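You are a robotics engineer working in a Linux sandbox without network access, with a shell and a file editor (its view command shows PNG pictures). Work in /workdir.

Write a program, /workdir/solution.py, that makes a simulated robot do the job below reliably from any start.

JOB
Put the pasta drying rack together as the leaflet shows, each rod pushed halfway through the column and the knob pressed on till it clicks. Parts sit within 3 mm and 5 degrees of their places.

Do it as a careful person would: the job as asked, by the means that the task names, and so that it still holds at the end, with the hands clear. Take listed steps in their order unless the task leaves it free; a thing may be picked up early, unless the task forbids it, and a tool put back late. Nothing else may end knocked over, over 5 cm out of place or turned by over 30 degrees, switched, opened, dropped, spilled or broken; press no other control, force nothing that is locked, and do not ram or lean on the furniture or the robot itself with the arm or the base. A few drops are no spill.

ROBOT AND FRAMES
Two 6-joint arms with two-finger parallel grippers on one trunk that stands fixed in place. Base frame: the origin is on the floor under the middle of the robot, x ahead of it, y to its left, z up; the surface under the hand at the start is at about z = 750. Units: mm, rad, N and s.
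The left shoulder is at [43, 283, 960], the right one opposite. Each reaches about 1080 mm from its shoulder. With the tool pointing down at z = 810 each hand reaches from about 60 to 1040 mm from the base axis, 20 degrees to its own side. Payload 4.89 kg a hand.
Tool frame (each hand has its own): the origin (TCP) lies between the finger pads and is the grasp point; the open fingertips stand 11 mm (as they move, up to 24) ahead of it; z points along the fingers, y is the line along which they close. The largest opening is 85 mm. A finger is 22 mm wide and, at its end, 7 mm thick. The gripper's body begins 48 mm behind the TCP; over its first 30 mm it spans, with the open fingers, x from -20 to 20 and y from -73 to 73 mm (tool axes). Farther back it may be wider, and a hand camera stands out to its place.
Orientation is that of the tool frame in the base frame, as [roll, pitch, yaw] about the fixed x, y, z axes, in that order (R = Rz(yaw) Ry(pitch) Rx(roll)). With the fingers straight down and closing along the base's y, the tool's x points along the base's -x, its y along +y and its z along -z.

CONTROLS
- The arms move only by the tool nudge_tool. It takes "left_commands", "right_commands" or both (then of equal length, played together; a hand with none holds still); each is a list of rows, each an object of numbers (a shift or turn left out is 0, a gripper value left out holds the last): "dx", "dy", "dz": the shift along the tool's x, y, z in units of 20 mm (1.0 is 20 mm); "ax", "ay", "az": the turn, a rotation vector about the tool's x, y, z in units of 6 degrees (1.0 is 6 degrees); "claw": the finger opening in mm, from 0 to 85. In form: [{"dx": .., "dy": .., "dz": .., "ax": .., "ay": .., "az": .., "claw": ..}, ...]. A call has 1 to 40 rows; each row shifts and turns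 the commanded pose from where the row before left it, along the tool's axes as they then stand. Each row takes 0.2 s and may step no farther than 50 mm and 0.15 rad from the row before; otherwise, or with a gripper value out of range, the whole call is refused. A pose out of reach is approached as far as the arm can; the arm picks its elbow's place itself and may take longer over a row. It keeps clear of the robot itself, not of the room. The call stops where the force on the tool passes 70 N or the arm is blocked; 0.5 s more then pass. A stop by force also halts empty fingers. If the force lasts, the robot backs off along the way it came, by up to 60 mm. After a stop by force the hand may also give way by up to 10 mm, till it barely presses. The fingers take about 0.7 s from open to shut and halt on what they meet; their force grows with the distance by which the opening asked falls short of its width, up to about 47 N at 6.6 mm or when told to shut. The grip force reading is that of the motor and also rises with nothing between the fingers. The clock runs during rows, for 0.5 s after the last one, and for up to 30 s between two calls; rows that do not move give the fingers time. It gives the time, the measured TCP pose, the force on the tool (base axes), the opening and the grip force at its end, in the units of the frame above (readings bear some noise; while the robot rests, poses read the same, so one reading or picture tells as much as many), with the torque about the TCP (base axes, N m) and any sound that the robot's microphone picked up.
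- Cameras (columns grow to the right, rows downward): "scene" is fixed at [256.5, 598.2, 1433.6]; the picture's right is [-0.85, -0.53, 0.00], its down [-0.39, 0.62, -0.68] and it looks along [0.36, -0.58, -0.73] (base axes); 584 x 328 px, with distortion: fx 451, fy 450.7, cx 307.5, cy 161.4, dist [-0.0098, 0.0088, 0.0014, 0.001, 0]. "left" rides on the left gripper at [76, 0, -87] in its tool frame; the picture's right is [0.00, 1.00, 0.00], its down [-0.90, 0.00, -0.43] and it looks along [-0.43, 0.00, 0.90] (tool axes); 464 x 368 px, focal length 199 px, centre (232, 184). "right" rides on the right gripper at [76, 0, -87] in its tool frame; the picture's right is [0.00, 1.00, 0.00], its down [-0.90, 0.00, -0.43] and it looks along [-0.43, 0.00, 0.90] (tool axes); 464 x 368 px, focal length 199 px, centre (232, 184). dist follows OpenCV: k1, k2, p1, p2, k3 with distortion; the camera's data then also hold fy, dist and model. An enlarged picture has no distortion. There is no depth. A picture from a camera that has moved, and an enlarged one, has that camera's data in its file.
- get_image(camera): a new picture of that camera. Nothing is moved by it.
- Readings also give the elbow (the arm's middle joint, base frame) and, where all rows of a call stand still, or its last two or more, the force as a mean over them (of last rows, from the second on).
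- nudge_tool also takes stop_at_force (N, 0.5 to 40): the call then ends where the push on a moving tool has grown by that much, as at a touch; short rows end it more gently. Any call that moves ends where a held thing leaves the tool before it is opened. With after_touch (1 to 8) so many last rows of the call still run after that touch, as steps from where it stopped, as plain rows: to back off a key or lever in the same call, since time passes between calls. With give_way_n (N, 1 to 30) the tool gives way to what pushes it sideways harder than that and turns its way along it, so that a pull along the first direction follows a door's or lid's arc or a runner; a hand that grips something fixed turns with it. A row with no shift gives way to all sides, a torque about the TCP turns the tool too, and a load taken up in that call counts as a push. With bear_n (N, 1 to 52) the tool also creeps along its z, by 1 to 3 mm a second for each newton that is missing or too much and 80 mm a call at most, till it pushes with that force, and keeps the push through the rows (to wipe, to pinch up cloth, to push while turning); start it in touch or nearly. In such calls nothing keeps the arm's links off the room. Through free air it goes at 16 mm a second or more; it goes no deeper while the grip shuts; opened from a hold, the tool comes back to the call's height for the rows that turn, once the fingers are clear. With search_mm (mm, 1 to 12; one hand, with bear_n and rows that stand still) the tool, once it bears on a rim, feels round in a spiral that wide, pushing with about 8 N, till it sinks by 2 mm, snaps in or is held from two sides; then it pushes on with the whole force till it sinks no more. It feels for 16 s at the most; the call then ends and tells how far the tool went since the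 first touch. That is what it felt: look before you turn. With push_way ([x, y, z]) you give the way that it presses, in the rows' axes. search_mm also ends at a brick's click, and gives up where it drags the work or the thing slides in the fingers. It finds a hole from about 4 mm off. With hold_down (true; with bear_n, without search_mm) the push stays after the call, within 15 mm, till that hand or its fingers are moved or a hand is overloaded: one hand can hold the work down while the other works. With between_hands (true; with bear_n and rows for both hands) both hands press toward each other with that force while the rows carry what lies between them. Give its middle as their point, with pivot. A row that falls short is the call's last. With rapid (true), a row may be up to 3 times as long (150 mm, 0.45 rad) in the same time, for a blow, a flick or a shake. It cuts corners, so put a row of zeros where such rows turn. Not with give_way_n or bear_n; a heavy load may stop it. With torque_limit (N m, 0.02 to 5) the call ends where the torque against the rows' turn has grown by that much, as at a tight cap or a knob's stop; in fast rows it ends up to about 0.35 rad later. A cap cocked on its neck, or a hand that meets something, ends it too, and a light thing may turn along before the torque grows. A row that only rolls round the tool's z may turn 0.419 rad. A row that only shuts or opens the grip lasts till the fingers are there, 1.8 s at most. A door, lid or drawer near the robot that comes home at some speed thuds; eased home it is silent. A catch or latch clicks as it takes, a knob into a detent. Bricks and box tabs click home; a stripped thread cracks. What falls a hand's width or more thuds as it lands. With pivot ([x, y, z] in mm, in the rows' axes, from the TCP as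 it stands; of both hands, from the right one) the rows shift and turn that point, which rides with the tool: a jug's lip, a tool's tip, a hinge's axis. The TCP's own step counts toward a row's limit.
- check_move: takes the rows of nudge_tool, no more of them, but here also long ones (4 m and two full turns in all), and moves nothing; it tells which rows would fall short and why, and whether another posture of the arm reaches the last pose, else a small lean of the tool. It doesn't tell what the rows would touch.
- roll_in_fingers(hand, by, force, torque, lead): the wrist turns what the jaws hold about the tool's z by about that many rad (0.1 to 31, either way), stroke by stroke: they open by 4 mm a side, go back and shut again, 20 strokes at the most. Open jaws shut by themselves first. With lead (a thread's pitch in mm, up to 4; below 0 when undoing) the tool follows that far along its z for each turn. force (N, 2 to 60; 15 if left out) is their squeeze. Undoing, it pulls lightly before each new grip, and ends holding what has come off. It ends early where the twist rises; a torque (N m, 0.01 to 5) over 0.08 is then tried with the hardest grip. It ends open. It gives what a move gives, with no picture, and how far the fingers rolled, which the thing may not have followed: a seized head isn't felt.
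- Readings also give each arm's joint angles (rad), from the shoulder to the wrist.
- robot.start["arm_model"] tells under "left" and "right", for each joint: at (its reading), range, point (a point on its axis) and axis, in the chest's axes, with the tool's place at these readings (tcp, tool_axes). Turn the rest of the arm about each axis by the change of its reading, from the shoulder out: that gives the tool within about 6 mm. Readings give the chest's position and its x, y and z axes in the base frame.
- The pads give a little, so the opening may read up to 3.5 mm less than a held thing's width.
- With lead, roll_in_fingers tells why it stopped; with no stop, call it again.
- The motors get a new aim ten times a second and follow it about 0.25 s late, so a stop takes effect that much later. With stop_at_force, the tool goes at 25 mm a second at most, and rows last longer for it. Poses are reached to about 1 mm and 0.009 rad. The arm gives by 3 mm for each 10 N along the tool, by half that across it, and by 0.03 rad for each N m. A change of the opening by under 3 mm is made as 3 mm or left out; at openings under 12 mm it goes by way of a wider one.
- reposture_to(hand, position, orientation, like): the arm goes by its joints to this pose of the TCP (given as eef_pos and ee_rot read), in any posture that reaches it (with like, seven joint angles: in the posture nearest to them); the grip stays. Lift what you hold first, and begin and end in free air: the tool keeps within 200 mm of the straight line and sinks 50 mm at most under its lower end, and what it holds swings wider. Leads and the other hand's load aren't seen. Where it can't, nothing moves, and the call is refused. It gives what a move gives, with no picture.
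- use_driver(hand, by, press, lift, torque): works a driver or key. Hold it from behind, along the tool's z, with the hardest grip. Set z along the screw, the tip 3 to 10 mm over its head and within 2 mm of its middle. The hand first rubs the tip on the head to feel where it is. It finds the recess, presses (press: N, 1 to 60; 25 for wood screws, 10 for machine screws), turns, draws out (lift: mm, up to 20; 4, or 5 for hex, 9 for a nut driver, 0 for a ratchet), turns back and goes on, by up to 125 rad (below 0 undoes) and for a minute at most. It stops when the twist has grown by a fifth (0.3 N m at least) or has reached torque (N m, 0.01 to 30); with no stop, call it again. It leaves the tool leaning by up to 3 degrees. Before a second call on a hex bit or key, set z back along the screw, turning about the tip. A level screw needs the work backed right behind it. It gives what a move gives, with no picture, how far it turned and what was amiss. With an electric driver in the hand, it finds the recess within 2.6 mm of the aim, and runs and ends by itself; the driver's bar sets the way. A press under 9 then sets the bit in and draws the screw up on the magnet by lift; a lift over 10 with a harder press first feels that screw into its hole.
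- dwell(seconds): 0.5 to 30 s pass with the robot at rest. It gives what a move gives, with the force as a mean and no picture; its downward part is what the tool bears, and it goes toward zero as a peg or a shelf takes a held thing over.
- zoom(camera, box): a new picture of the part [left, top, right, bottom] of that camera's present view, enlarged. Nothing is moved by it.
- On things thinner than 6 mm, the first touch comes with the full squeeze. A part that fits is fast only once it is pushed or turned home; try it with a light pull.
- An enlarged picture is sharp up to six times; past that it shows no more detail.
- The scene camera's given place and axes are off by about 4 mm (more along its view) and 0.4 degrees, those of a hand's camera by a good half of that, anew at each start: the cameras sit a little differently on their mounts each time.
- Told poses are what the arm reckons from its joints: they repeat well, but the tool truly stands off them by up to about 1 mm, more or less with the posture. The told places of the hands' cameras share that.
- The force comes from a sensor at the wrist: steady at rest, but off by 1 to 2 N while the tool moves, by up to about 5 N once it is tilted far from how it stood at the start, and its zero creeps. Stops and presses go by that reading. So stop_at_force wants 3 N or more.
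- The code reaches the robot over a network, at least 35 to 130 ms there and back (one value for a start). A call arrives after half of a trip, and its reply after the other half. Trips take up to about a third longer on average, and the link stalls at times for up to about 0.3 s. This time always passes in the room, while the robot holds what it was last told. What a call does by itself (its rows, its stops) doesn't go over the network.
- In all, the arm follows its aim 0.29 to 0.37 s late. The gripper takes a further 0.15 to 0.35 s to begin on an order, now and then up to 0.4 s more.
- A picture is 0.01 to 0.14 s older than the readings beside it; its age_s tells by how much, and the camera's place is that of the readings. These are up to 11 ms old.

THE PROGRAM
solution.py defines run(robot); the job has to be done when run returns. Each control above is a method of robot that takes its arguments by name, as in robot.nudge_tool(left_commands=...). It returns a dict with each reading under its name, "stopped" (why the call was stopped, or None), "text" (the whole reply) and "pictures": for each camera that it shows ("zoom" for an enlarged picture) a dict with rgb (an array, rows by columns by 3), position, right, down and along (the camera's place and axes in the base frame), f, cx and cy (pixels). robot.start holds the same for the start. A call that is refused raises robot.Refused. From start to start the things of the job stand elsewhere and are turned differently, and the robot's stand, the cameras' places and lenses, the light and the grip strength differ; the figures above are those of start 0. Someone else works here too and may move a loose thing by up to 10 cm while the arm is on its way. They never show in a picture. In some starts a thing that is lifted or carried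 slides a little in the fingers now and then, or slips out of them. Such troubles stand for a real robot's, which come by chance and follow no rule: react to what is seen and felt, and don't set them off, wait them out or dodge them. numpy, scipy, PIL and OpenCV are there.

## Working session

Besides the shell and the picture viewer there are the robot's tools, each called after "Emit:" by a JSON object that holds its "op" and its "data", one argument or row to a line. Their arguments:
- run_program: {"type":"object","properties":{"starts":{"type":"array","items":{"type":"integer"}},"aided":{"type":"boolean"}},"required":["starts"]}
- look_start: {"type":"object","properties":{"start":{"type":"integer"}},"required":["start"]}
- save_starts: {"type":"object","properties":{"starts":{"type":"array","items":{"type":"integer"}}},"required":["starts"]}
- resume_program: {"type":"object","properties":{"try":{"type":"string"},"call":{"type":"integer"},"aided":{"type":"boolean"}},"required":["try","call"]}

Start 0 reads:
time: 0.0
left_eef_pos: [649.0, 212.2, 1045.5]
left_ee_rot: [3.141, 0.0, -3.14]
left_ft_force: [-0.1, 0.0, 0.1]
left_moment: [-0.01, -0.01, 0.0]
left_grip_width: 85.1
left_gripper_force: 0.1
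left_joint angles: [0.124, 0.3, 0.0, 1.471, 1.773, 1.571, 0.124]
left_elbow: [183.9, 397.9, 1366.2]
right_eef_pos: [621.7, -336.9, 1024.9]
right_ee_rot: [3.138, 0.0, -3.14]
right_ft_force: [0.0, 0.0, 0.0]
right_moment: [0.0, 0.0, 0.0]
right_grip_width: 85.1
right_gripper_force: 0.0
right_joint angles: [-0.093, 0.18, 0.0, 1.679, 1.859, 1.567, -0.094]
right_elbow: [135.8, -420.0, 1377.9]
chest position: [0.0, -0.2, 959.9]
chest axes: [[1.0, 0.0004, 0.0], [-0.0004, 1.0, 0.0], [0.0, 0.0, 1.0]]
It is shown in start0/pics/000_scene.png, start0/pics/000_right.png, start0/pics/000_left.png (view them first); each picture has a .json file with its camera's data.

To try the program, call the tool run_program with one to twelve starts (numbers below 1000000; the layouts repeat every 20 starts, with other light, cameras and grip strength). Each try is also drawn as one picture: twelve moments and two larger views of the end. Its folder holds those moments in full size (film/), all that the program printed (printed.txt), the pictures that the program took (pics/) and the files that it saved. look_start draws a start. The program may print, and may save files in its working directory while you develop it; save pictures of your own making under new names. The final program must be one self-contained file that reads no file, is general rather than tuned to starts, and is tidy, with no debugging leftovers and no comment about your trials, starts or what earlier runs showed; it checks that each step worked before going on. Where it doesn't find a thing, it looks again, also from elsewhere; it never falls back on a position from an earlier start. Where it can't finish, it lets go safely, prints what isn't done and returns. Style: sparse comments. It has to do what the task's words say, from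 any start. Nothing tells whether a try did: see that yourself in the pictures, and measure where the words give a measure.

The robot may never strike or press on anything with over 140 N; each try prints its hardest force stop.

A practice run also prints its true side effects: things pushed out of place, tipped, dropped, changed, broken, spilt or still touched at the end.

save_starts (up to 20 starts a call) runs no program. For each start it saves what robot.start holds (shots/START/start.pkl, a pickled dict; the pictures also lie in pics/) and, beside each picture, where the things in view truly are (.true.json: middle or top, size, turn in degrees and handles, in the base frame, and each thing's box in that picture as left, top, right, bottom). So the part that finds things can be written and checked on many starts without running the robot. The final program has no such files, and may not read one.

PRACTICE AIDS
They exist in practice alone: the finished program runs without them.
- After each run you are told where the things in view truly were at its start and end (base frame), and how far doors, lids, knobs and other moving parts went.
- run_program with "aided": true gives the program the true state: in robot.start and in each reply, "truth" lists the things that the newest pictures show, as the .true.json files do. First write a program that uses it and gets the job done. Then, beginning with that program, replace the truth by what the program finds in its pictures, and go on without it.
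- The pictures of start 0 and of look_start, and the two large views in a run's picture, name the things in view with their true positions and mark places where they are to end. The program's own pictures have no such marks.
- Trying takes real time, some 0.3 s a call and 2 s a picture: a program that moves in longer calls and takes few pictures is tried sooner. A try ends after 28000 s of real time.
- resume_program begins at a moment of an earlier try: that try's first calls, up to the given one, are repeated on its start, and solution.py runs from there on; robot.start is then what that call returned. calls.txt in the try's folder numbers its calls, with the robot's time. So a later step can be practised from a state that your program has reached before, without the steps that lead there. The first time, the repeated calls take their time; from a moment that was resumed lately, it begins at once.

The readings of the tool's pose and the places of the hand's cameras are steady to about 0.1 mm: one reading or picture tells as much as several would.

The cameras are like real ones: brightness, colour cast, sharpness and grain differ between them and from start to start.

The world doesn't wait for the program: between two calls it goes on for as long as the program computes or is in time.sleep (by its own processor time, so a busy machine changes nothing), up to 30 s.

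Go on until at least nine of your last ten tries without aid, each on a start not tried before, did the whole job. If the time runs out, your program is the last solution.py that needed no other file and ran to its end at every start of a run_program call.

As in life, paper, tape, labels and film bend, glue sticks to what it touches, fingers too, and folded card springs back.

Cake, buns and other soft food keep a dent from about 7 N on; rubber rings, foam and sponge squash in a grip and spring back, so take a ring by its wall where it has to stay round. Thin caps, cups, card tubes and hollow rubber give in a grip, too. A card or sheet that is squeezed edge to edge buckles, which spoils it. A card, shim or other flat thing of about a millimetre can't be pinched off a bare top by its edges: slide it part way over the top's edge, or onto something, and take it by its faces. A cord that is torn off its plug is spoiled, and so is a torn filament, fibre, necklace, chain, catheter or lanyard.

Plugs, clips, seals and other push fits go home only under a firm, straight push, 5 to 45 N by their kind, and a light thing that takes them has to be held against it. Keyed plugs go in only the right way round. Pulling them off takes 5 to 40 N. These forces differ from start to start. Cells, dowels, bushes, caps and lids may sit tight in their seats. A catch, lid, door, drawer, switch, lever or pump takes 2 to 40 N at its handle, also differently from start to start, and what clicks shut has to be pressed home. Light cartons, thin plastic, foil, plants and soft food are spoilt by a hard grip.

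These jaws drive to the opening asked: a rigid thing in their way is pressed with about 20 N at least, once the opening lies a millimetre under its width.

```bash
cd /workdir; ls -laR . | head -60; cat start0/pics/*.json; nproc; python3 -c "import cv2, numpy, scipy; print(cv2.__version__, numpy.__version__, scipy.__version__)"
```

```text
.:
total 16
drwxr-xr-x  4 agent agent 4096 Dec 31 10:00 .
drwxr-xr-x 22 root  root  4096 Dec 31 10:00 ..
drwxr-xr-x  2 agent agent 4096 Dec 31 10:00 pics
drwxr-xr-x  3 agent agent 4096 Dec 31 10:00 start0

./pics:
total 8
drwxr-xr-x 2 agent agent 4096 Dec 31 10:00 .
drwxr-xr-x 4 agent agent 4096 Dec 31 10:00 ..

./start0:
total 12
drwxr-xr-x 3 agent agent 4096 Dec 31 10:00 .
drwxr-xr-x 4 agent agent 4096 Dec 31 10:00 ..
drwxr-xr-x 2 agent agent 4096 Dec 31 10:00 pics

./start0/pics:
total 848
drwxr-xr-x 2 agent agent   4096 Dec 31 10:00 .
drwxr-xr-x 3 agent agent   4096 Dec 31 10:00 ..
-rw-r--r-- 1 agent agent    195 Jan  1  1970 000_left.json
-rw-r--r-- 1 agent agent 249884 Jan  1  1970 000_left.png
-rw-r--r-- 1 agent agent    195 Jan  1  1970 000_right.json
-rw-r--r-- 1 agent agent 274331 Jan  1  1970 000_right.png
-rw-r--r-- 1 agent agent    273 Jan  1  1970 000_scene.json
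-rw-r--r-- 1 agent agent 318159 Jan  1  1970 000_scene.png
{"position": [574.0, 211.7, 1131.9], "right": [-0.0002, 1.0, -0.0009], "down": [0.9027, 0.0006, 0.4303], "along": [0.4303, -0.0007, -0.9027], "f": 199.2, "cx": 232.0, "cy": 184.0, "age_s": 0.024}{"position": [546.5, -338.1, 1111.4], "right": [-0.0008, 1.0, 0.0021], "down": [0.9027, -0.0002, 0.4305], "along": [0.4305, 0.0023, -0.9027], "f": 199.2, "cx": 232.0, "cy": 184.0, "age_s": 0.038}{"position": [256.5, 598.2, 1433.6], "right": [-0.8505, -0.526, 0.0], "down": [-0.3856, 0.6235, -0.6801], "along": [0.3577, -0.5784, -0.7331], "f": 451.0, "cx": 307.5, "cy": 161.4, "fy": 450.7, "dist": [-0.0098, 0.0088, 0.0014, 0.001, 0], "model": "radial", "age_s": 0.047}2
4.12.0 2.3.5 1.16.1
```

View /workdir/start0/pics/000_scene.png

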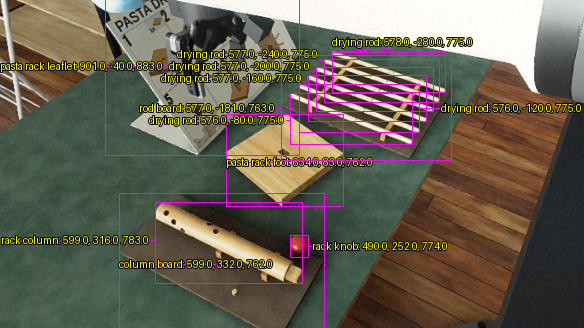

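View /workdir/start0/pics/000_right.png

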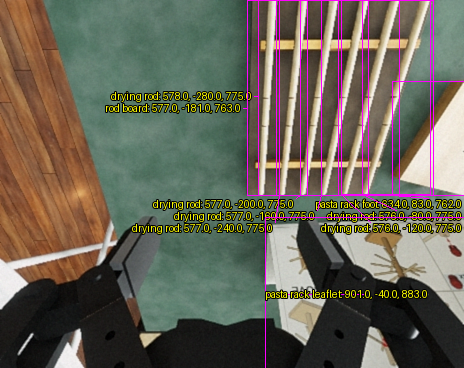

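View /workdir/start0/pics/000_left.png

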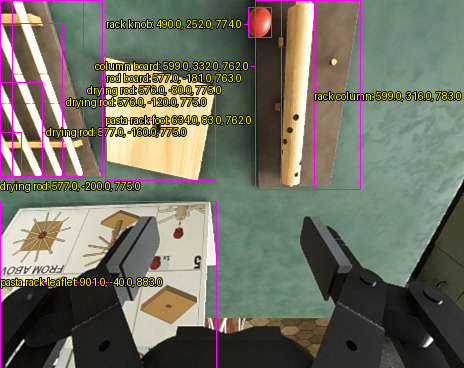

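Emit:
{"op": "save_starts", "data": {
  "starts": [0,1,2,3,4,5,6,7,8,9,10,11,12,13,14,15,16,17,18,19]
}}

```text
shots/0: start.pkl, pics/000_scene.true.json, pics/000_right.true.json, pics/000_left.true.json
shots/1: start.pkl, pics/000_scene.true.json, pics/000_right.true.json, pics/000_left.true.json
shots/2: start.pkl, pics/000_scene.true.json, pics/000_right.true.json, pics/000_left.true.json
shots/3: start.pkl, pics/000_scene.true.json, pics/000_right.true.json, pics/000_left.true.json
shots/4: start.pkl, pics/000_scene.true.json, pics/000_right.true.json, pics/000_left.true.json
shots/5: start.pkl, pics/000_scene.true.json, pics/000_right.true.json, pics/000_left.true.json
shots/6: start.pkl, pics/000_scene.true.json, pics/000_right.true.json, pics/000_left.true.json
shots/7: start.pkl, pics/000_scene.true.json, pics/000_right.true.json, pics/000_left.true.json
shots/8: start.pkl, pics/000_scene.true.json, pics/000_right.true.json, pics/000_left.true.json
shots/9: start.pkl, pics/000_scene.true.json, pics/000_right.true.json, pics/000_left.true.json
shots/10: start.pkl, pics/000_scene.true.json, pics/000_right.true.json, pics/000_left.true.json
shots/11: start.pkl, pics/000_scene.true.json, pics/000_right.true.json, pics/000_left.true.json
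shots/12: start.pkl, pics/000_scene.true.json, pics/000_right.true.json, pics/000_left.true.json
shots/13: start.pkl, pics/000_scene.true.json, pics/000_right.true.json, pics/000_left.true.json
shots/14: start.pkl, pics/000_scene.true.json, pics/000_right.true.json, pics/000_left.true.json
shots/15: start.pkl, pics/000_scene.true.json, pics/000_right.true.json, pics/000_left.true.json
shots/16: start.pkl, pics/000_scene.true.json, pics/000_right.true.json, pics/000_left.true.json
shots/17: start.pkl, pics/000_scene.true.json, pics/000_right.true.json, pics/000_left.true.json
shots/18: start.pkl, pics/000_scene.true.json, pics/000_right.true.json, pics/000_left.true.json
shots/19: start.pkl, pics/000_scene.true.json, pics/000_right.true.json, pics/000_left.true.json
```

```bash
cd /workdir; ls -R shots/0; cat shots/0/pics/*scene.true.json; python3 -c "
import pickle
d=pickle.load(open('shots/0/start.pkl','rb'))
for k,v in d.items():
    if k!='pictures': print(k,':',v)
for k,v in d['pictures'].items(): print(k,{a:(b if a!='rgb' else b.shape) for a,b in v.items()})
"
```

```text
shots/0:
pics
start.pkl

shots/0/pics:
000_left.json
000_left.png
000_left.true.json
000_right.json
000_right.png
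000_right.true.json
000_scene.json
000_scene.png
000_scene.true.json
{"time_s": 0.0, "things": [{"name": "pasta rack foot", "centre": [634.0, 83.0, 762.0], "size": [170.0, 170.0, 24.0], "yaw": -14.0, "tilt": 0, "foot_top_z": [750.0, 774.0], "box": [226, 114, 343, 206]}, {"name": "rack column", "centre": [599.0, 316.0, 783.0], "size": [34.0, 34.0, 289.0], "yaw": -86.0, "tilt": 90, "foot_top_z": [763.0, 803.0], "box": [155, 202, 302, 283]}, {"name": "drying rod", "centre": [576.0, -80.0, 775.0], "size": [300.0, 10.0, 10.0], "yaw": 1.0, "tilt": 9, "foot_top_z": [769.0, 781.0], "box": [290, 93, 412, 144]}, {"name": "drying rod", "centre": [576.0, -120.0, 775.0], "size": [300.0, 10.0, 10.0], "yaw": 1.0, "tilt": 9, "foot_top_z": [769.0, 781.0], "box": [299, 84, 419, 132]}, {"name": "drying rod", "centre": [577.0, -160.0, 775.0], "size": [300.0, 10.0, 10.0], "yaw": 1.0, "tilt": 9, "foot_top_z": [769.0, 781.0], "box": [308, 75, 426, 121]}, {"name": "drying rod", "centre": [577.0, -200.0, 775.0], "size": [300.0, 10.0, 10.0], "yaw": 1.0, "tilt": 9, "foot_top_z": [769.0, 781.0], "box": [316, 67, 433, 111]}, {"name": "drying rod", "centre": [577.0, -240.0, 775.0], "size": [300.0, 10.0, 10.0], "yaw": 1.0, "tilt": 9, "foot_top_z": [769.0, 781.0], "box": [324, 59, 439, 102]}, {"name": "drying rod", "centre": [578.0, -280.0, 775.0], "size": [300.0, 10.0, 10.0], "yaw": 1.0, "tilt": 9, "foot_top_z": [769.0, 781.0], "box": [332, 52, 445, 92]}, {"name": "rack knob", "centre": [490.0, 252.0, 774.0], "size": [32.0, 32.0, 33.0], "yaw": 173.0, "tilt": 0, "foot_top_z": [758.0, 791.0], "box": [290, 235, 308, 257]}, {"name": "rod board", "centre": [577.0, -181.0, 763.0], "size": [250.0, 320.0, 26.0], "yaw": -89.0, "tilt": 0, "foot_top_z": [750.0, 775.0], "box": [281, 55, 451, 160]}, {"name": "column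 board", "centre": [599.0, 332.0, 762.0], "size": [150.0, 320.0, 25.0], "yaw": -86.0, "tilt": 0, "foot_top_z": [750.0, 775.0], "box": [119, 193, 324, 335]}, {"name": "pasta rack leaflet", "centre": [901.0, -40.0, 883.0], "size": [420.0, 193.0, 265.0], "yaw": -87.0, "tilt": 0, "foot_top_z": [750.0, 1015.0], "box": [105, -3, 299, 155]}]}stopped : None
text : time: 0.0
left_eef_pos: [649.0, 212.2, 1045.5]
left_ee_rot: [3.141, 0.0, -3.14]
left_ft_force: [-0.1, 0.0, 0.1]
left_moment: [-0.01, -0.01, 0.0]
left_grip_width: 85.1
left_gripper_force: 0.1
left_joint angles: [0.124, 0.3, 0.0, 1.471, 1.773, 1.571, 0.124]
left_elbow: [183.9, 397.9, 1366.2]
right_eef_pos: [621.7, -336.9, 1024.9]
right_ee_rot: [3.138, 0.0, -3.14]
right_ft_force: [0.0, 0.0, 0.0]
right_moment: [0.0, 0.0, 0.0]
right_grip_width: 85.1
right_gripper_force: 0.0
right_joint angles: [-0.093, 0.18, 0.0, 1.679, 1.859, 1.567, -0.094]
right_elbow: [135.8, -420.0, 1377.9]
chest position: [0.0, -0.2, 959.9]
chest axes: [[1.0, 0.0004, 0.0], [-0.0004, 1.0, 0.0], [0.0, 0.0, 1.0]]
time : 0.0
left_eef_pos : [649.0, 212.2, 1045.5]
left_ee_rot : [3.141, 0.0, -3.14]
left_ft_force : [-0.1, 0.0, 0.1]
left_moment : [-0.01, -0.01, 0.0]
left_grip_width : 85.1
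left_gripper_force : 0.1
left_joint angles : [0.124, 0.3, 0.0, 1.471, 1.773, 1.571, 0.124]
left_elbow : [183.9, 397.9, 1366.2]
right_eef_pos : [621.7, -336.9, 1024.9]
right_ee_rot : [3.138, 0.0, -3.14]
right_ft_force : [0.0, 0.0, 0.0]
right_moment : [0.0, 0.0, 0.0]
right_grip_width : 85.1
right_gripper_force : 0.0
right_joint angles : [-0.093, 0.18, 0.0, 1.679, 1.859, 1.567, -0.094]
right_elbow : [135.8, -420.0, 1377.9]
chest position : [0.0, -0.2, 959.9]
chest axes : [[1.0, 0.0004, 0.0], [-0.0004, 1.0, 0.0], [0.0, 0.0, 1.0]]
arm_model : {'left': {'at': [0.12339, 0.30107, 0.00017, 1.47114, 1.77256, 1.57062, 0.12392], 'range': [[-2.96706, 2.96706], [-1.65806, 1.95477], [0.0, 0.0], [0.03491, 2.86234], [-1.15192, 4.76475], [-2.96706, 2.96706], [-3.05433, 3.05433]], 'point': [[60.0, 420.0, 0.0], [43.0, 283.1, 0.0], [43.0, 283.1, 0.0], [184.2, 397.6, 405.9], [565.4, 350.3, 327.5], [549.7, 224.3, 327.5], [649.0, 211.9, 227.5]], 'axis': [[0.0, 0.0, -1.0], [0.123, 0.9924, 0.0], [0.0, 0.0, 0.0], [0.123, 0.9924, 0.0], [-0.123, -0.9924, 0.0], [0.9924, -0.123, 0.0004], [-0.0004, 0.0002, 1.0]], 'slides': [False, False, False, False, False, False, False], 'tcp': [649.1, 211.9, 85.5], 'tool_axes': [[-1.0, -0.0005, -0.0004], [-0.0005, 1.0, -0.0002], [0.0004, -0.0002, -1.0]]}, 'right': {'at': [-0.09338, 0.17907, 0.0, 1.67953, 1.85895, 1.56783, -0.0946], 'range': [[-2.96706, 2.96706], [-1.65806, 1.95477], [0.0, 0.0], [0.03491, 2.86234], [-1.15192, 4.76475], [-2.96706, 2.96706], [-3.05433, 3.05433]], 'point': [[60.0, -420.0, 0.0], [72.9, -282.6, 0.0], [72.9, -282.6, 0.0], [136.0, -420.1, 418.2], [510.2, -455.1, 306.9], [522.1, -328.7, 306.9], [621.7, -337.7, 207.0]], 'axis': [[0.0, 0.0, 1.0], [0.0932, 0.9957, 0.0], [0.0, 0.0, 0.0], [0.0932, 0.9957, 0.0], [-0.0932, -0.9957, 0.0], [-0.9957,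 0.0932, -0.0002], [0.0005, 0.0029, -1.0]], 'slides': [False, False, False, False, False, False, False], 'tcp': [621.8, -337.3, 64.9], 'tool_axes': [[-1.0, -0.0013, -0.0005], [-0.0013, 1.0, 0.0029], [0.0005, 0.0029, -1.0]]}}
scene {'position': array([ 256.5,  598.2, 1433.6]), 'right': array([-0.8505, -0.526 ,  0.    ]), 'down': array([-0.3856,  0.6235, -0.6801]), 'along': array([ 0.3577, -0.5784, -0.7331]), 'f': 451.0, 'cx': 307.5, 'cy': 161.4, 'fy': 450.7, 'dist': array([-0.0098,  0.0088,  0.0014,  0.001 ,  0.    ]), 'model': 'radial', 'age_s': 0.047, 'rgb': (328, 584, 3)}
right {'position': array([ 546.5, -338.1, 1111.4]), 'right': array([-8.0e-04,  1.0e+00,  2.1e-03]), 'down': array([ 9.027e-01, -2.000e-04,  4.305e-01]), 'along': array([ 0.4305,  0.0023, -0.9027]), 'f': 199.2, 'cx': 232.0, 'cy': 184.0, 'age_s': 0.038, 'rgb': (368, 464, 3)}
left {'position': array([ 574. ,  211.7, 1131.9]), 'right': array([-2.e-04,  1.e+00, -9.e-04]), 'down': array([9.027e-01, 6.000e-04, 4.303e-01]), 'along': array([ 4.303e-01, -7.000e-04, -9.027e-01]), 'f': 199.2, 'cx': 232.0, 'cy': 184.0, 'age_s': 0.024, 'rgb': (368, 464, 3)}
```

```bash
cd /workdir; cat > tab.py <<'E'
import json,pickle,numpy as np
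from PIL import Image
ims=[]
for s in range(20):
    d=pickle.load(open(f'shots/{s}/start.pkl','rb'))
    th={}
    for c in ['scene','left','right']:
        for t in json.load(open(f'shots/{s}/pics/000_{c}.true.json'))['things']:
            th[(t['name'],tuple(t['centre']))]=t
    print('==',s,d['left_eef_pos'],d['right_eef_pos'],d['chest position'],d['pictures']['scene']['position'],d['pictures']['scene']['f'],d['pictures']['scene']['rgb'].shape,d['pictures']['left']['f'])
    nr=0
    for k,t in th.items():
        if t['name']=='drying rod':
            nr+=1
            if nr>1: continue
        print('  ',t['name'],t['centre'],t['size'],t['yaw'],t['tilt'],t['foot_top_z'],{a:b for a,b in t.items() if a not in('name','centre','size','yaw','tilt','foot_top_z','box')} or '')
    print('   rods',nr)
    ims.append(d['pictures']['scene']['rgb'])
for k in range(2):
    W=Image.new('RGB',(584*3,328*4))
    for i,im in enumerate(ims[k*10:k*10+10]): W.paste(Image.fromarray(im),((i%3)*584,(i//3)*328))
    W.save(f'pics/all{k}.png')
E
python3 tab.py
```

```text
== 0 [649.0, 212.2, 1045.5] [621.7, -336.9, 1024.9] [0.0, -0.2, 959.9] [ 256.5  598.2 1433.6] 451.0 (328, 584, 3) 199.2
   pasta rack foot [634.0, 83.0, 762.0] [170.0, 170.0, 24.0] -14.0 0 [750.0, 774.0] 
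   rack column [599.0, 316.0, 783.0] [34.0, 34.0, 289.0] -86.0 90 [763.0, 803.0] 
   drying rod [576.0, -80.0, 775.0] [300.0, 10.0, 10.0] 1.0 9 [769.0, 781.0] 
   rack knob [490.0, 252.0, 774.0] [32.0, 32.0, 33.0] 173.0 0 [758.0, 791.0] 
   rod board [577.0, -181.0, 763.0] [250.0, 320.0, 26.0] -89.0 0 [750.0, 775.0] 
   column board [599.0, 332.0, 762.0] [150.0, 320.0, 25.0] -86.0 0 [750.0, 775.0] 
   pasta rack leaflet [901.0, -40.0, 883.0] [420.0, 193.0, 265.0] -87.0 0 [750.0, 1015.0] 
   rods 6
== 1 [674.4, 242.1, 1033.6] [609.4, -235.1, 1072.3] [-0.2, -0.0, 960.0] [  78.7  654.2 1379.3] 393.0 (328, 584, 3) 199.2
   pasta rack foot [560.0, 93.0, 762.0] [170.0, 170.0, 24.0] 91.0 0 [750.0, 774.0] 
   rack column [629.0, 314.0, 783.0] [34.0, 34.0, 289.0] -100.0 90 [763.0, 803.0] 
   drying rod [563.0, -114.0, 775.0] [300.0, 10.0, 10.0] 13.0 9 [769.0, 781.0] 
   rack knob [505.0, 409.0, 774.0] [32.0, 32.0, 33.0] -29.0 0 [758.0, 791.0] 
   column board [632.0, 331.0, 762.0] [150.0, 320.0, 25.0] -100.0 0 [750.0, 775.0] 
   rod board [586.0, -212.0, 763.0] [250.0, 320.0, 26.0] -77.0 0 [750.0, 775.0] 
   pasta rack leaflet [930.0, -17.0, 883.0] [420.0, 193.0, 265.0] -85.0 0 [750.0, 1015.0] 
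   rods 6
== 2 [547.7, 116.1, 1025.4] [510.7, -416.4, 1023.9] [0.0, 0.1, 960.0] [ 368.1 -572.9 1672.2] 380.7 (328, 584, 3) 199.2
   pasta rack foot [698.0, -68.0, 762.0] [170.0, 170.0, 24.0] 58.0 0 [750.0, 774.0] 
   rack column [635.0, 165.0, 783.0] [34.0, 34.0, 289.0] -102.0 90 [763.0, 803.0] 
   drying rod [623.0, -313.0, 775.0] [300.0, 10.0, 10.0] 2.0 9 [769.0, 781.0] 
   rack knob [504.0, 252.0, 774.0] [32.0, 32.0, 33.0] 62.0 0 [758.0, 791.0] 
   rod board [626.0, -414.0, 763.0] [250.0, 320.0, 26.0] -88.0 0 [750.0, 775.0] 
   column board [639.0, 181.0, 762.0] [150.0, 320.0, 25.0] -102.0 0 [750.0, 775.0] 
   rods 6
== 3 [691.1, 412.4, 1013.2] [543.3, -137.8, 1052.8] [0.1, 0.1, 960.1] [ 246.1  549.7 1680.2] 317.9 (328, 584, 3) 199.2
   pasta rack foot [469.0, 187.0, 762.0] [170.0, 170.0, 24.0] 79.0 0 [750.0, 774.0] 
   rack column [526.0, 380.0, 783.0] [34.0, 34.0, 289.0] -96.0 90 [763.0, 803.0] 
   drying rod [576.0, -94.0, 775.0] [300.0, 10.0, 10.0] -13.0 9 [769.0, 781.0] 
   rack knob [419.0, 450.0, 774.0] [32.0, 32.0, 33.0] 35.0 0 [758.0, 791.0] 
   rod board [555.0, -192.0, 763.0] [250.0, 320.0, 26.0] -103.0 0 [750.0, 775.0] 
   column board [529.0, 397.0, 762.0] [150.0, 320.0, 25.0] -96.0 0 [750.0, 775.0] 
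   pasta rack leaflet [871.0, 101.0, 883.0] [420.0, 193.0, 265.0] -91.0 0 [750.0, 1015.0] 
   rods 6
== 4 [678.8, 281.9, 1025.9] [528.3, -187.3, 1062.8] [0.1, 0.2, 960.0] [  70.  -945.  2214.1] 451.0 (328, 584, 3) 199.2
   pasta rack foot [564.0, 117.0, 762.0] [170.0, 170.0, 24.0] 155.0 0 [750.0, 774.0] 
   rack column [600.0, 322.0, 783.0] [34.0, 34.0, 289.0] -85.0 90 [763.0, 803.0] 
   drying rod [623.0, -161.0, 775.0] [300.0, 10.0, 10.0] 2.0 9 [769.0, 781.0] 
   rack knob [559.0, 389.0, 774.0] [32.0, 32.0, 33.0] 153.0 0 [758.0, 791.0] 
   column board [599.0, 339.0, 762.0] [150.0, 320.0, 25.0] -85.0 0 [750.0, 775.0] 
   rod board [627.0, -261.0, 763.0] [250.0, 320.0, 26.0] -88.0 0 [750.0, 775.0] 
   pasta rack leaflet [914.0, 66.0, 883.0] [420.0, 193.0, 265.0] -90.0 0 [750.0, 1015.0] 
   rods 6
== 5 [589.6, 187.1, 1009.6] [638.6, -330.6, 1010.1] [0.0, 0.1, 959.8] [ 227.3  712.8 1229.1] 450.7 (328, 584, 3) 199.2
   pasta rack foot [647.0, -9.0, 762.0] [170.0, 170.0, 24.0] -26.0 0 [750.0, 774.0] 
   rack column [728.0, 262.0, 783.0] [34.0, 34.0, 289.0] -92.0 90 [763.0, 803.0] 
   drying rod [715.0, -210.0, 775.0] [300.0, 10.0, 10.0] 2.0 9 [769.0, 781.0] 
   rack knob [645.0, 323.0, 774.0] [32.0, 32.0, 33.0] -117.0 0 [758.0, 791.0] 
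   rod board [719.0, -310.0, 763.0] [250.0, 320.0, 26.0] -88.0 0 [750.0, 775.0] 
   column board [729.0, 279.0, 762.0] [150.0, 320.0, 25.0] -92.0 0 [750.0, 775.0] 
   rods 6
== 6 [546.8, 123.0, 1101.2] [626.1, -276.7, 1032.0] [0.0, 0.1, 960.2] [ 212.3   12.3 1752.4] 451.0 (328, 584, 3) 199.2
   pasta rack foot [619.0, 27.0, 762.0] [170.0, 170.0, 24.0] -3.0 0 [750.0, 774.0] 
   rack column [572.0, 257.0, 783.0] [34.0, 34.0, 289.0] -89.0 90 [763.0, 803.0] 
   drying rod [560.0, -154.0, 775.0] [300.0, 10.0, 10.0] 4.0 9 [769.0, 781.0] 
   rack knob [489.0, 329.0, 774.0] [32.0, 32.0, 33.0] 59.0 0 [758.0, 791.0] 
   rod board [567.0, -254.0, 763.0] [250.0, 320.0, 26.0] -86.0 0 [750.0, 775.0] 
   pasta rack leaflet [880.0, -86.0, 883.0] [420.0, 193.0, 265.0] -90.0 0 [750.0, 1015.0] 
   column board [572.0, 274.0, 762.0] [150.0, 320.0, 25.0] -89.0 0 [750.0, 775.0] 
   rods 6
== 7 [689.8, 380.7, 999.8] [511.3, -229.4, 1026.2] [-0.1, -0.2, 960.1] [ 561.3 -669.7 1435.9] 367.6 (328, 584, 3) 199.2
   pasta rack foot [630.0, 119.0, 762.0] [170.0, 170.0, 24.0] -40.0 0 [750.0, 774.0] 
   rack column [664.0, 397.0, 783.0] [34.0, 34.0, 289.0] -92.0 90 [763.0, 803.0] 
   drying rod [711.0, -89.0, 775.0] [300.0, 10.0, 10.0] -7.0 9 [769.0, 781.0] 
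   rack knob [553.0, 280.0, 766.0] [32.0, 32.0, 33.0] -175.0 180 [750.0, 783.0] 
   column board [665.0, 414.0, 762.0] [150.0, 320.0, 25.0] -92.0 0 [750.0, 775.0] 
   rod board [698.0, -189.0, 763.0] [250.0, 320.0, 26.0] -97.0 0 [750.0, 775.0] 
   pasta rack leaflet [1028.0, 199.0, 883.0] [420.0, 193.0, 265.0] -85.0 0 [750.0, 1015.0] 
   rods 6
== 8 [624.4, 263.5, 1035.8] [563.5, -354.9, 1063.9] [-0.1, 0.1, 960.1] [ 619.1  637.  1555.1] 350.2 (328, 584, 3) 199.2
   pasta rack foot [713.0, 31.0, 762.0] [170.0, 170.0, 24.0] 136.0 0 [750.0, 774.0] 
   rack column [746.0, 271.0, 783.0] [34.0, 34.0, 289.0] -79.0 90 [763.0, 803.0] 
   drying rod [726.0, -187.0, 775.0] [300.0, 10.0, 10.0] 8.0 9 [769.0, 781.0] 
   rack knob [754.0, 329.0, 774.0] [32.0, 32.0, 33.0] -161.0 0 [758.0, 791.0] 
   column board [743.0, 287.0, 762.0] [150.0, 320.0, 25.0] -79.0 0 [750.0, 775.0] 
   rod board [740.0, -287.0, 763.0] [250.0, 320.0, 26.0] -82.0 0 [750.0, 775.0] 
   rods 6
== 9 [640.9, 129.1, 1038.5] [590.3, -361.3, 1035.0] [-0.0, -0.0, 960.0] [ 463.6 -141.3 1817.4] 451.0 (328, 584, 3) 199.2
   pasta rack foot [699.0, -40.0, 762.0] [170.0, 170.0, 24.0] -70.0 0 [750.0, 774.0] 
   rack column [681.0, 217.0, 783.0] [34.0, 34.0, 289.0] -87.0 90 [763.0, 803.0] 
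   drying rod [701.0, -279.0, 775.0] [300.0, 10.0, 10.0] 1.0 9 [769.0, 781.0] 
   rack knob [648.0, 279.0, 774.0] [32.0, 32.0, 33.0] 32.0 0 [758.0, 791.0] 
   rod board [703.0, -380.0, 763.0] [250.0, 320.0, 26.0] -89.0 0 [750.0, 775.0] 
   column board [681.0, 234.0, 762.0] [150.0, 320.0, 25.0] -87.0 0 [750.0, 775.0] 
   rods 6
== 10 [631.2, 165.2, 1083.4] [634.8, -364.1, 1067.8] [-0.1, 0.1, 960.1] [ 388.2  625.7 1453. ] 451.0 (328, 584, 3) 199.2
   pasta rack foot [721.0, 63.0, 762.0] [170.0, 170.0, 24.0] -107.0 0 [750.0, 774.0] 
   rack column [652.0, 315.0, 783.0] [34.0, 34.0, 289.0] -84.0 90 [763.0, 803.0] 
   drying rod [608.0, -129.0, 775.0] [300.0, 10.0, 10.0] 1.0 9 [769.0, 781.0] 
   rack knob [607.0, 157.0, 766.0] [32.0, 32.0, 33.0] 179.0 80 [744.0, 787.0] 
   rod board [609.0, -230.0, 763.0] [250.0, 320.0, 26.0] -89.0 0 [750.0, 775.0] 
   column board [651.0, 332.0, 762.0] [150.0, 320.0, 25.0] -84.0 0 [750.0, 775.0] 
   pasta rack leaflet [977.0, 24.0, 883.0] [420.0, 193.0, 265.0] -91.0 0 [750.0, 1015.0] 
   rods 6
== 11 [549.1, 115.3, 1016.2] [693.6, -385.0, 1055.0] [-0.0, 0.1, 960.0] [ 534.   596.  1527.9] 318.6 (328, 584, 3) 199.2
   pasta rack foot [736.0, -15.0, 762.0] [170.0, 170.0, 24.0] -148.0 0 [750.0, 774.0] 
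   rack column [737.0, 307.0, 783.0] [34.0, 34.0, 289.0] -86.0 90 [763.0, 803.0] 
   drying rod [735.0, -231.0, 775.0] [300.0, 10.0, 10.0] 5.0 9 [769.0, 781.0] 
   rack knob [630.0, 201.0, 766.0] [32.0, 32.0, 33.0] 140.0 0 [750.0, 783.0] 
   rod board [743.0, -331.0, 763.0] [250.0, 320.0, 26.0] -85.0 0 [750.0, 775.0] 
   column board [737.0, 324.0, 762.0] [150.0, 320.0, 25.0] -86.0 0 [750.0, 775.0] 
   rods 6
== 12 [554.5, 79.0, 1006.4] [647.6, -378.5, 995.8] [-0.0, 0.2, 960.1] [ 273.  -228.1 1753.9] 341.7 (328, 584, 3) 199.2
   pasta rack foot [668.0, -69.0, 762.0] [170.0, 170.0, 24.0] -21.0 0 [750.0, 774.0] 
   rack column [606.0, 164.0, 783.0] [34.0, 34.0, 289.0] -109.0 90 [763.0, 803.0] 
   drying rod [581.0, -238.0, 775.0] [300.0, 10.0, 10.0] -3.0 9 [769.0, 781.0] 
   rack knob [486.0, 270.0, 774.0] [32.0, 32.0, 33.0] -27.0 0 [758.0, 791.0] 
   rod board [577.0, -338.0, 763.0] [250.0, 320.0, 26.0] -93.0 0 [750.0, 775.0] 
   column board [611.0, 180.0, 762.0] [150.0, 320.0, 25.0] -109.0 0 [750.0, 775.0] 
   pasta rack leaflet [911.0, -48.0, 883.0] [420.0, 193.0, 265.0] -89.0 0 [750.0, 1015.0] 
   rods 6
== 13 [594.5, 237.8, 1043.3] [555.2, -216.0, 1020.7] [0.1, 0.2, 959.9] [   62.9 -1233.3  1851. ] 451.0 (328, 584, 3) 199.2
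   pasta rack foot [566.0, 71.0, 762.0] [170.0, 170.0, 24.0] 143.0 0 [750.0, 774.0] 
   rack column [597.0, 274.0, 783.0] [34.0, 34.0, 289.0] -91.0 90 [763.0, 803.0] 
   drying rod [609.0, -118.0, 775.0] [300.0, 10.0, 10.0] -9.0 9 [769.0, 781.0] 
   rack knob [574.0, 340.0, 774.0] [32.0, 32.0, 33.0] 27.0 0 [758.0, 791.0] 
   rod board [593.0, -217.0, 763.0] [250.0, 320.0, 26.0] -99.0 0 [750.0, 775.0] 
   column board [597.0, 291.0, 762.0] [150.0, 320.0, 25.0] -91.0 0 [750.0, 775.0] 
   pasta rack leaflet [897.0, 27.0, 883.0] [420.0, 193.0, 265.0] -87.0 0 [750.0, 1015.0] 
   rods 6
== 14 [547.2, 121.9, 1083.9] [548.6, -358.4, 1003.0] [0.1, 0.1, 960.2] [  15.6 -815.5 2284.6] 451.0 (328, 584, 3) 199.2
   pasta rack foot [670.0, -44.0, 762.0] [170.0, 170.0, 24.0] 57.0 0 [750.0, 774.0] 
   rack column [669.0, 225.0, 783.0] [34.0, 34.0, 289.0] -81.0 90 [763.0, 803.0] 
   drying rod [729.0, -266.0, 775.0] [300.0, 10.0, 10.0] -19.0 9 [769.0, 781.0] 
   rack knob [557.0, 298.0, 774.0] [32.0, 32.0, 33.0] 129.0 0 [758.0, 791.0] 
   rod board [697.0, -361.0, 763.0] [250.0, 320.0, 26.0] -109.0 0 [750.0, 775.0] 
   column board [667.0, 242.0, 762.0] [150.0, 320.0, 25.0] -81.0 0 [750.0, 775.0] 
   rods 6
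== 15 [532.4, 174.2, 1045.7] [686.6, -347.2, 1063.3] [-0.1, 0.2, 960.0] [ 384.9  732.  1860.6] 451.0 (328, 584, 3) 199.2
   pasta rack foot [706.0, 33.0, 762.0] [170.0, 170.0, 24.0] -23.0 0 [750.0, 774.0] 
   rack column [703.0, 260.0, 783.0] [34.0, 34.0, 289.0] -85.0 90 [763.0, 803.0] 
   drying rod [711.0, -169.0, 775.0] [300.0, 10.0, 10.0] 17.0 9 [769.0, 781.0] 
   rack knob [578.0, 320.0, 774.0] [32.0, 32.0, 33.0] 91.0 0 [758.0, 791.0] 
   rod board [741.0, -265.0, 763.0] [250.0, 320.0, 26.0] -73.0 0 [750.0, 775.0] 
   column board [702.0, 277.0, 762.0] [150.0, 320.0, 25.0] -85.0 0 [750.0, 775.0] 
   rods 6
== 16 [614.7, 59.4, 1007.6] [556.6, -385.6, 1063.1] [-0.2, -0.1, 960.2] [ 369.5  -43.5 1804.4] 412.5 (328, 584, 3) 199.2
   pasta rack foot [557.0, 10.0, 762.0] [170.0, 170.0, 24.0] 159.0 0 [750.0, 774.0] 
   rack column [605.0, 250.0, 783.0] [34.0, 34.0, 289.0] -93.0 90 [763.0, 803.0] 
   drying rod [586.0, -275.0, 775.0] [300.0, 10.0, 10.0] -9.0 9 [769.0, 781.0] 
   rack knob [453.0, 142.0, 766.0] [32.0, 32.0, 33.0] -83.0 180 [750.0, 783.0] 
   rod board [570.0, -375.0, 763.0] [250.0, 320.0, 26.0] -99.0 0 [750.0, 775.0] 
   column board [606.0, 267.0, 762.0] [150.0, 320.0, 25.0] -93.0 0 [750.0, 775.0] 
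   pasta rack leaflet [898.0, -57.0, 883.0] [420.0, 193.0, 265.0] -100.0 0 [750.0, 1015.0] 
   rods 6
== 17 [556.0, 70.5, 1084.1] [613.6, -425.8, 1034.2] [-0.0, 0.0, 959.9] [ 265.1  673.  1403.7] 372.5 (328, 584, 3) 199.2
   pasta rack foot [566.0, -33.0, 762.0] [170.0, 170.0, 24.0] -103.0 0 [750.0, 774.0] 
   rack column [548.0, 258.0, 783.0] [34.0, 34.0, 289.0] -81.0 90 [763.0, 803.0] 
   drying rod [571.0, -232.0, 775.0] [300.0, 10.0, 10.0] -6.0 9 [769.0, 781.0] 
   rack knob [600.0, 324.0, 774.0] [32.0, 32.0, 33.0] -46.0 0 [758.0, 791.0] 
   rod board [561.0, -332.0, 763.0] [250.0, 320.0, 26.0] -96.0 0 [750.0, 775.0] 
   column board [546.0, 275.0, 762.0] [150.0, 320.0, 25.0] -81.0 0 [750.0, 775.0] 
   pasta rack leaflet [877.0, 45.0, 883.0] [420.0, 193.0, 265.0] -90.0 0 [750.0, 1015.0] 
   rods 6
== 18 [658.0, 261.4, 1050.3] [648.4, -230.7, 1027.6] [-0.0, 0.0, 959.9] [ 393.4  781.2 1390.3] 451.0 (328, 584, 3) 199.2
   pasta rack foot [770.0, 118.0, 762.0] [170.0, 170.0, 24.0] -72.0 0 [750.0, 774.0] 
   rack column [706.0, 334.0, 783.0] [34.0, 34.0, 289.0] -84.0 90 [763.0, 803.0] 
   drying rod [719.0, -52.0, 775.0] [300.0, 10.0, 10.0] -1.0 9 [769.0, 781.0] 
   rack knob [715.0, 426.0, 774.0] [32.0, 32.0, 33.0] -92.0 0 [758.0, 791.0] 
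   rod board [717.0, -152.0, 763.0] [250.0, 320.0, 26.0] -91.0 0 [750.0, 775.0] 
   column board [705.0, 351.0, 762.0] [150.0, 320.0, 25.0] -84.0 0 [750.0, 775.0] 
   pasta rack leaflet [1001.0, 162.0, 883.0] [420.0, 193.0, 265.0] -90.0 0 [750.0, 1015.0] 
   rods 6
== 19 [560.5, -3.2, 1077.6] [514.8, -485.7, 1104.2] [0.1, 0.1, 960.0] [  85.9  287.7 1665.8] 451.0 (328, 584, 3) 199.2
   pasta rack foot [562.0, -71.0, 762.0] [170.0, 170.0, 24.0] 28.0 0 [750.0, 774.0] 
   rack column [537.0, 160.0, 783.0] [34.0, 34.0, 289.0] -89.0 90 [763.0, 803.0] 
   drying rod [524.0, -297.0, 775.0] [300.0, 10.0, 10.0] 5.0 9 [769.0, 781.0] 
   rack knob [463.0, 303.0, 766.0] [32.0, 32.0, 33.0] 153.0 180 [750.0, 783.0] 
   rod board [532.0, -397.0, 763.0] [250.0, 320.0, 26.0] -85.0 0 [750.0, 775.0] 
   column board [537.0, 177.0, 762.0] [150.0, 320.0, 25.0] -89.0 0 [750.0, 775.0] 
   pasta rack leaflet [855.0, -150.0, 883.0] [420.0, 193.0, 265.0] -87.0 0 [750.0, 1015.0] 
   rods 6
```

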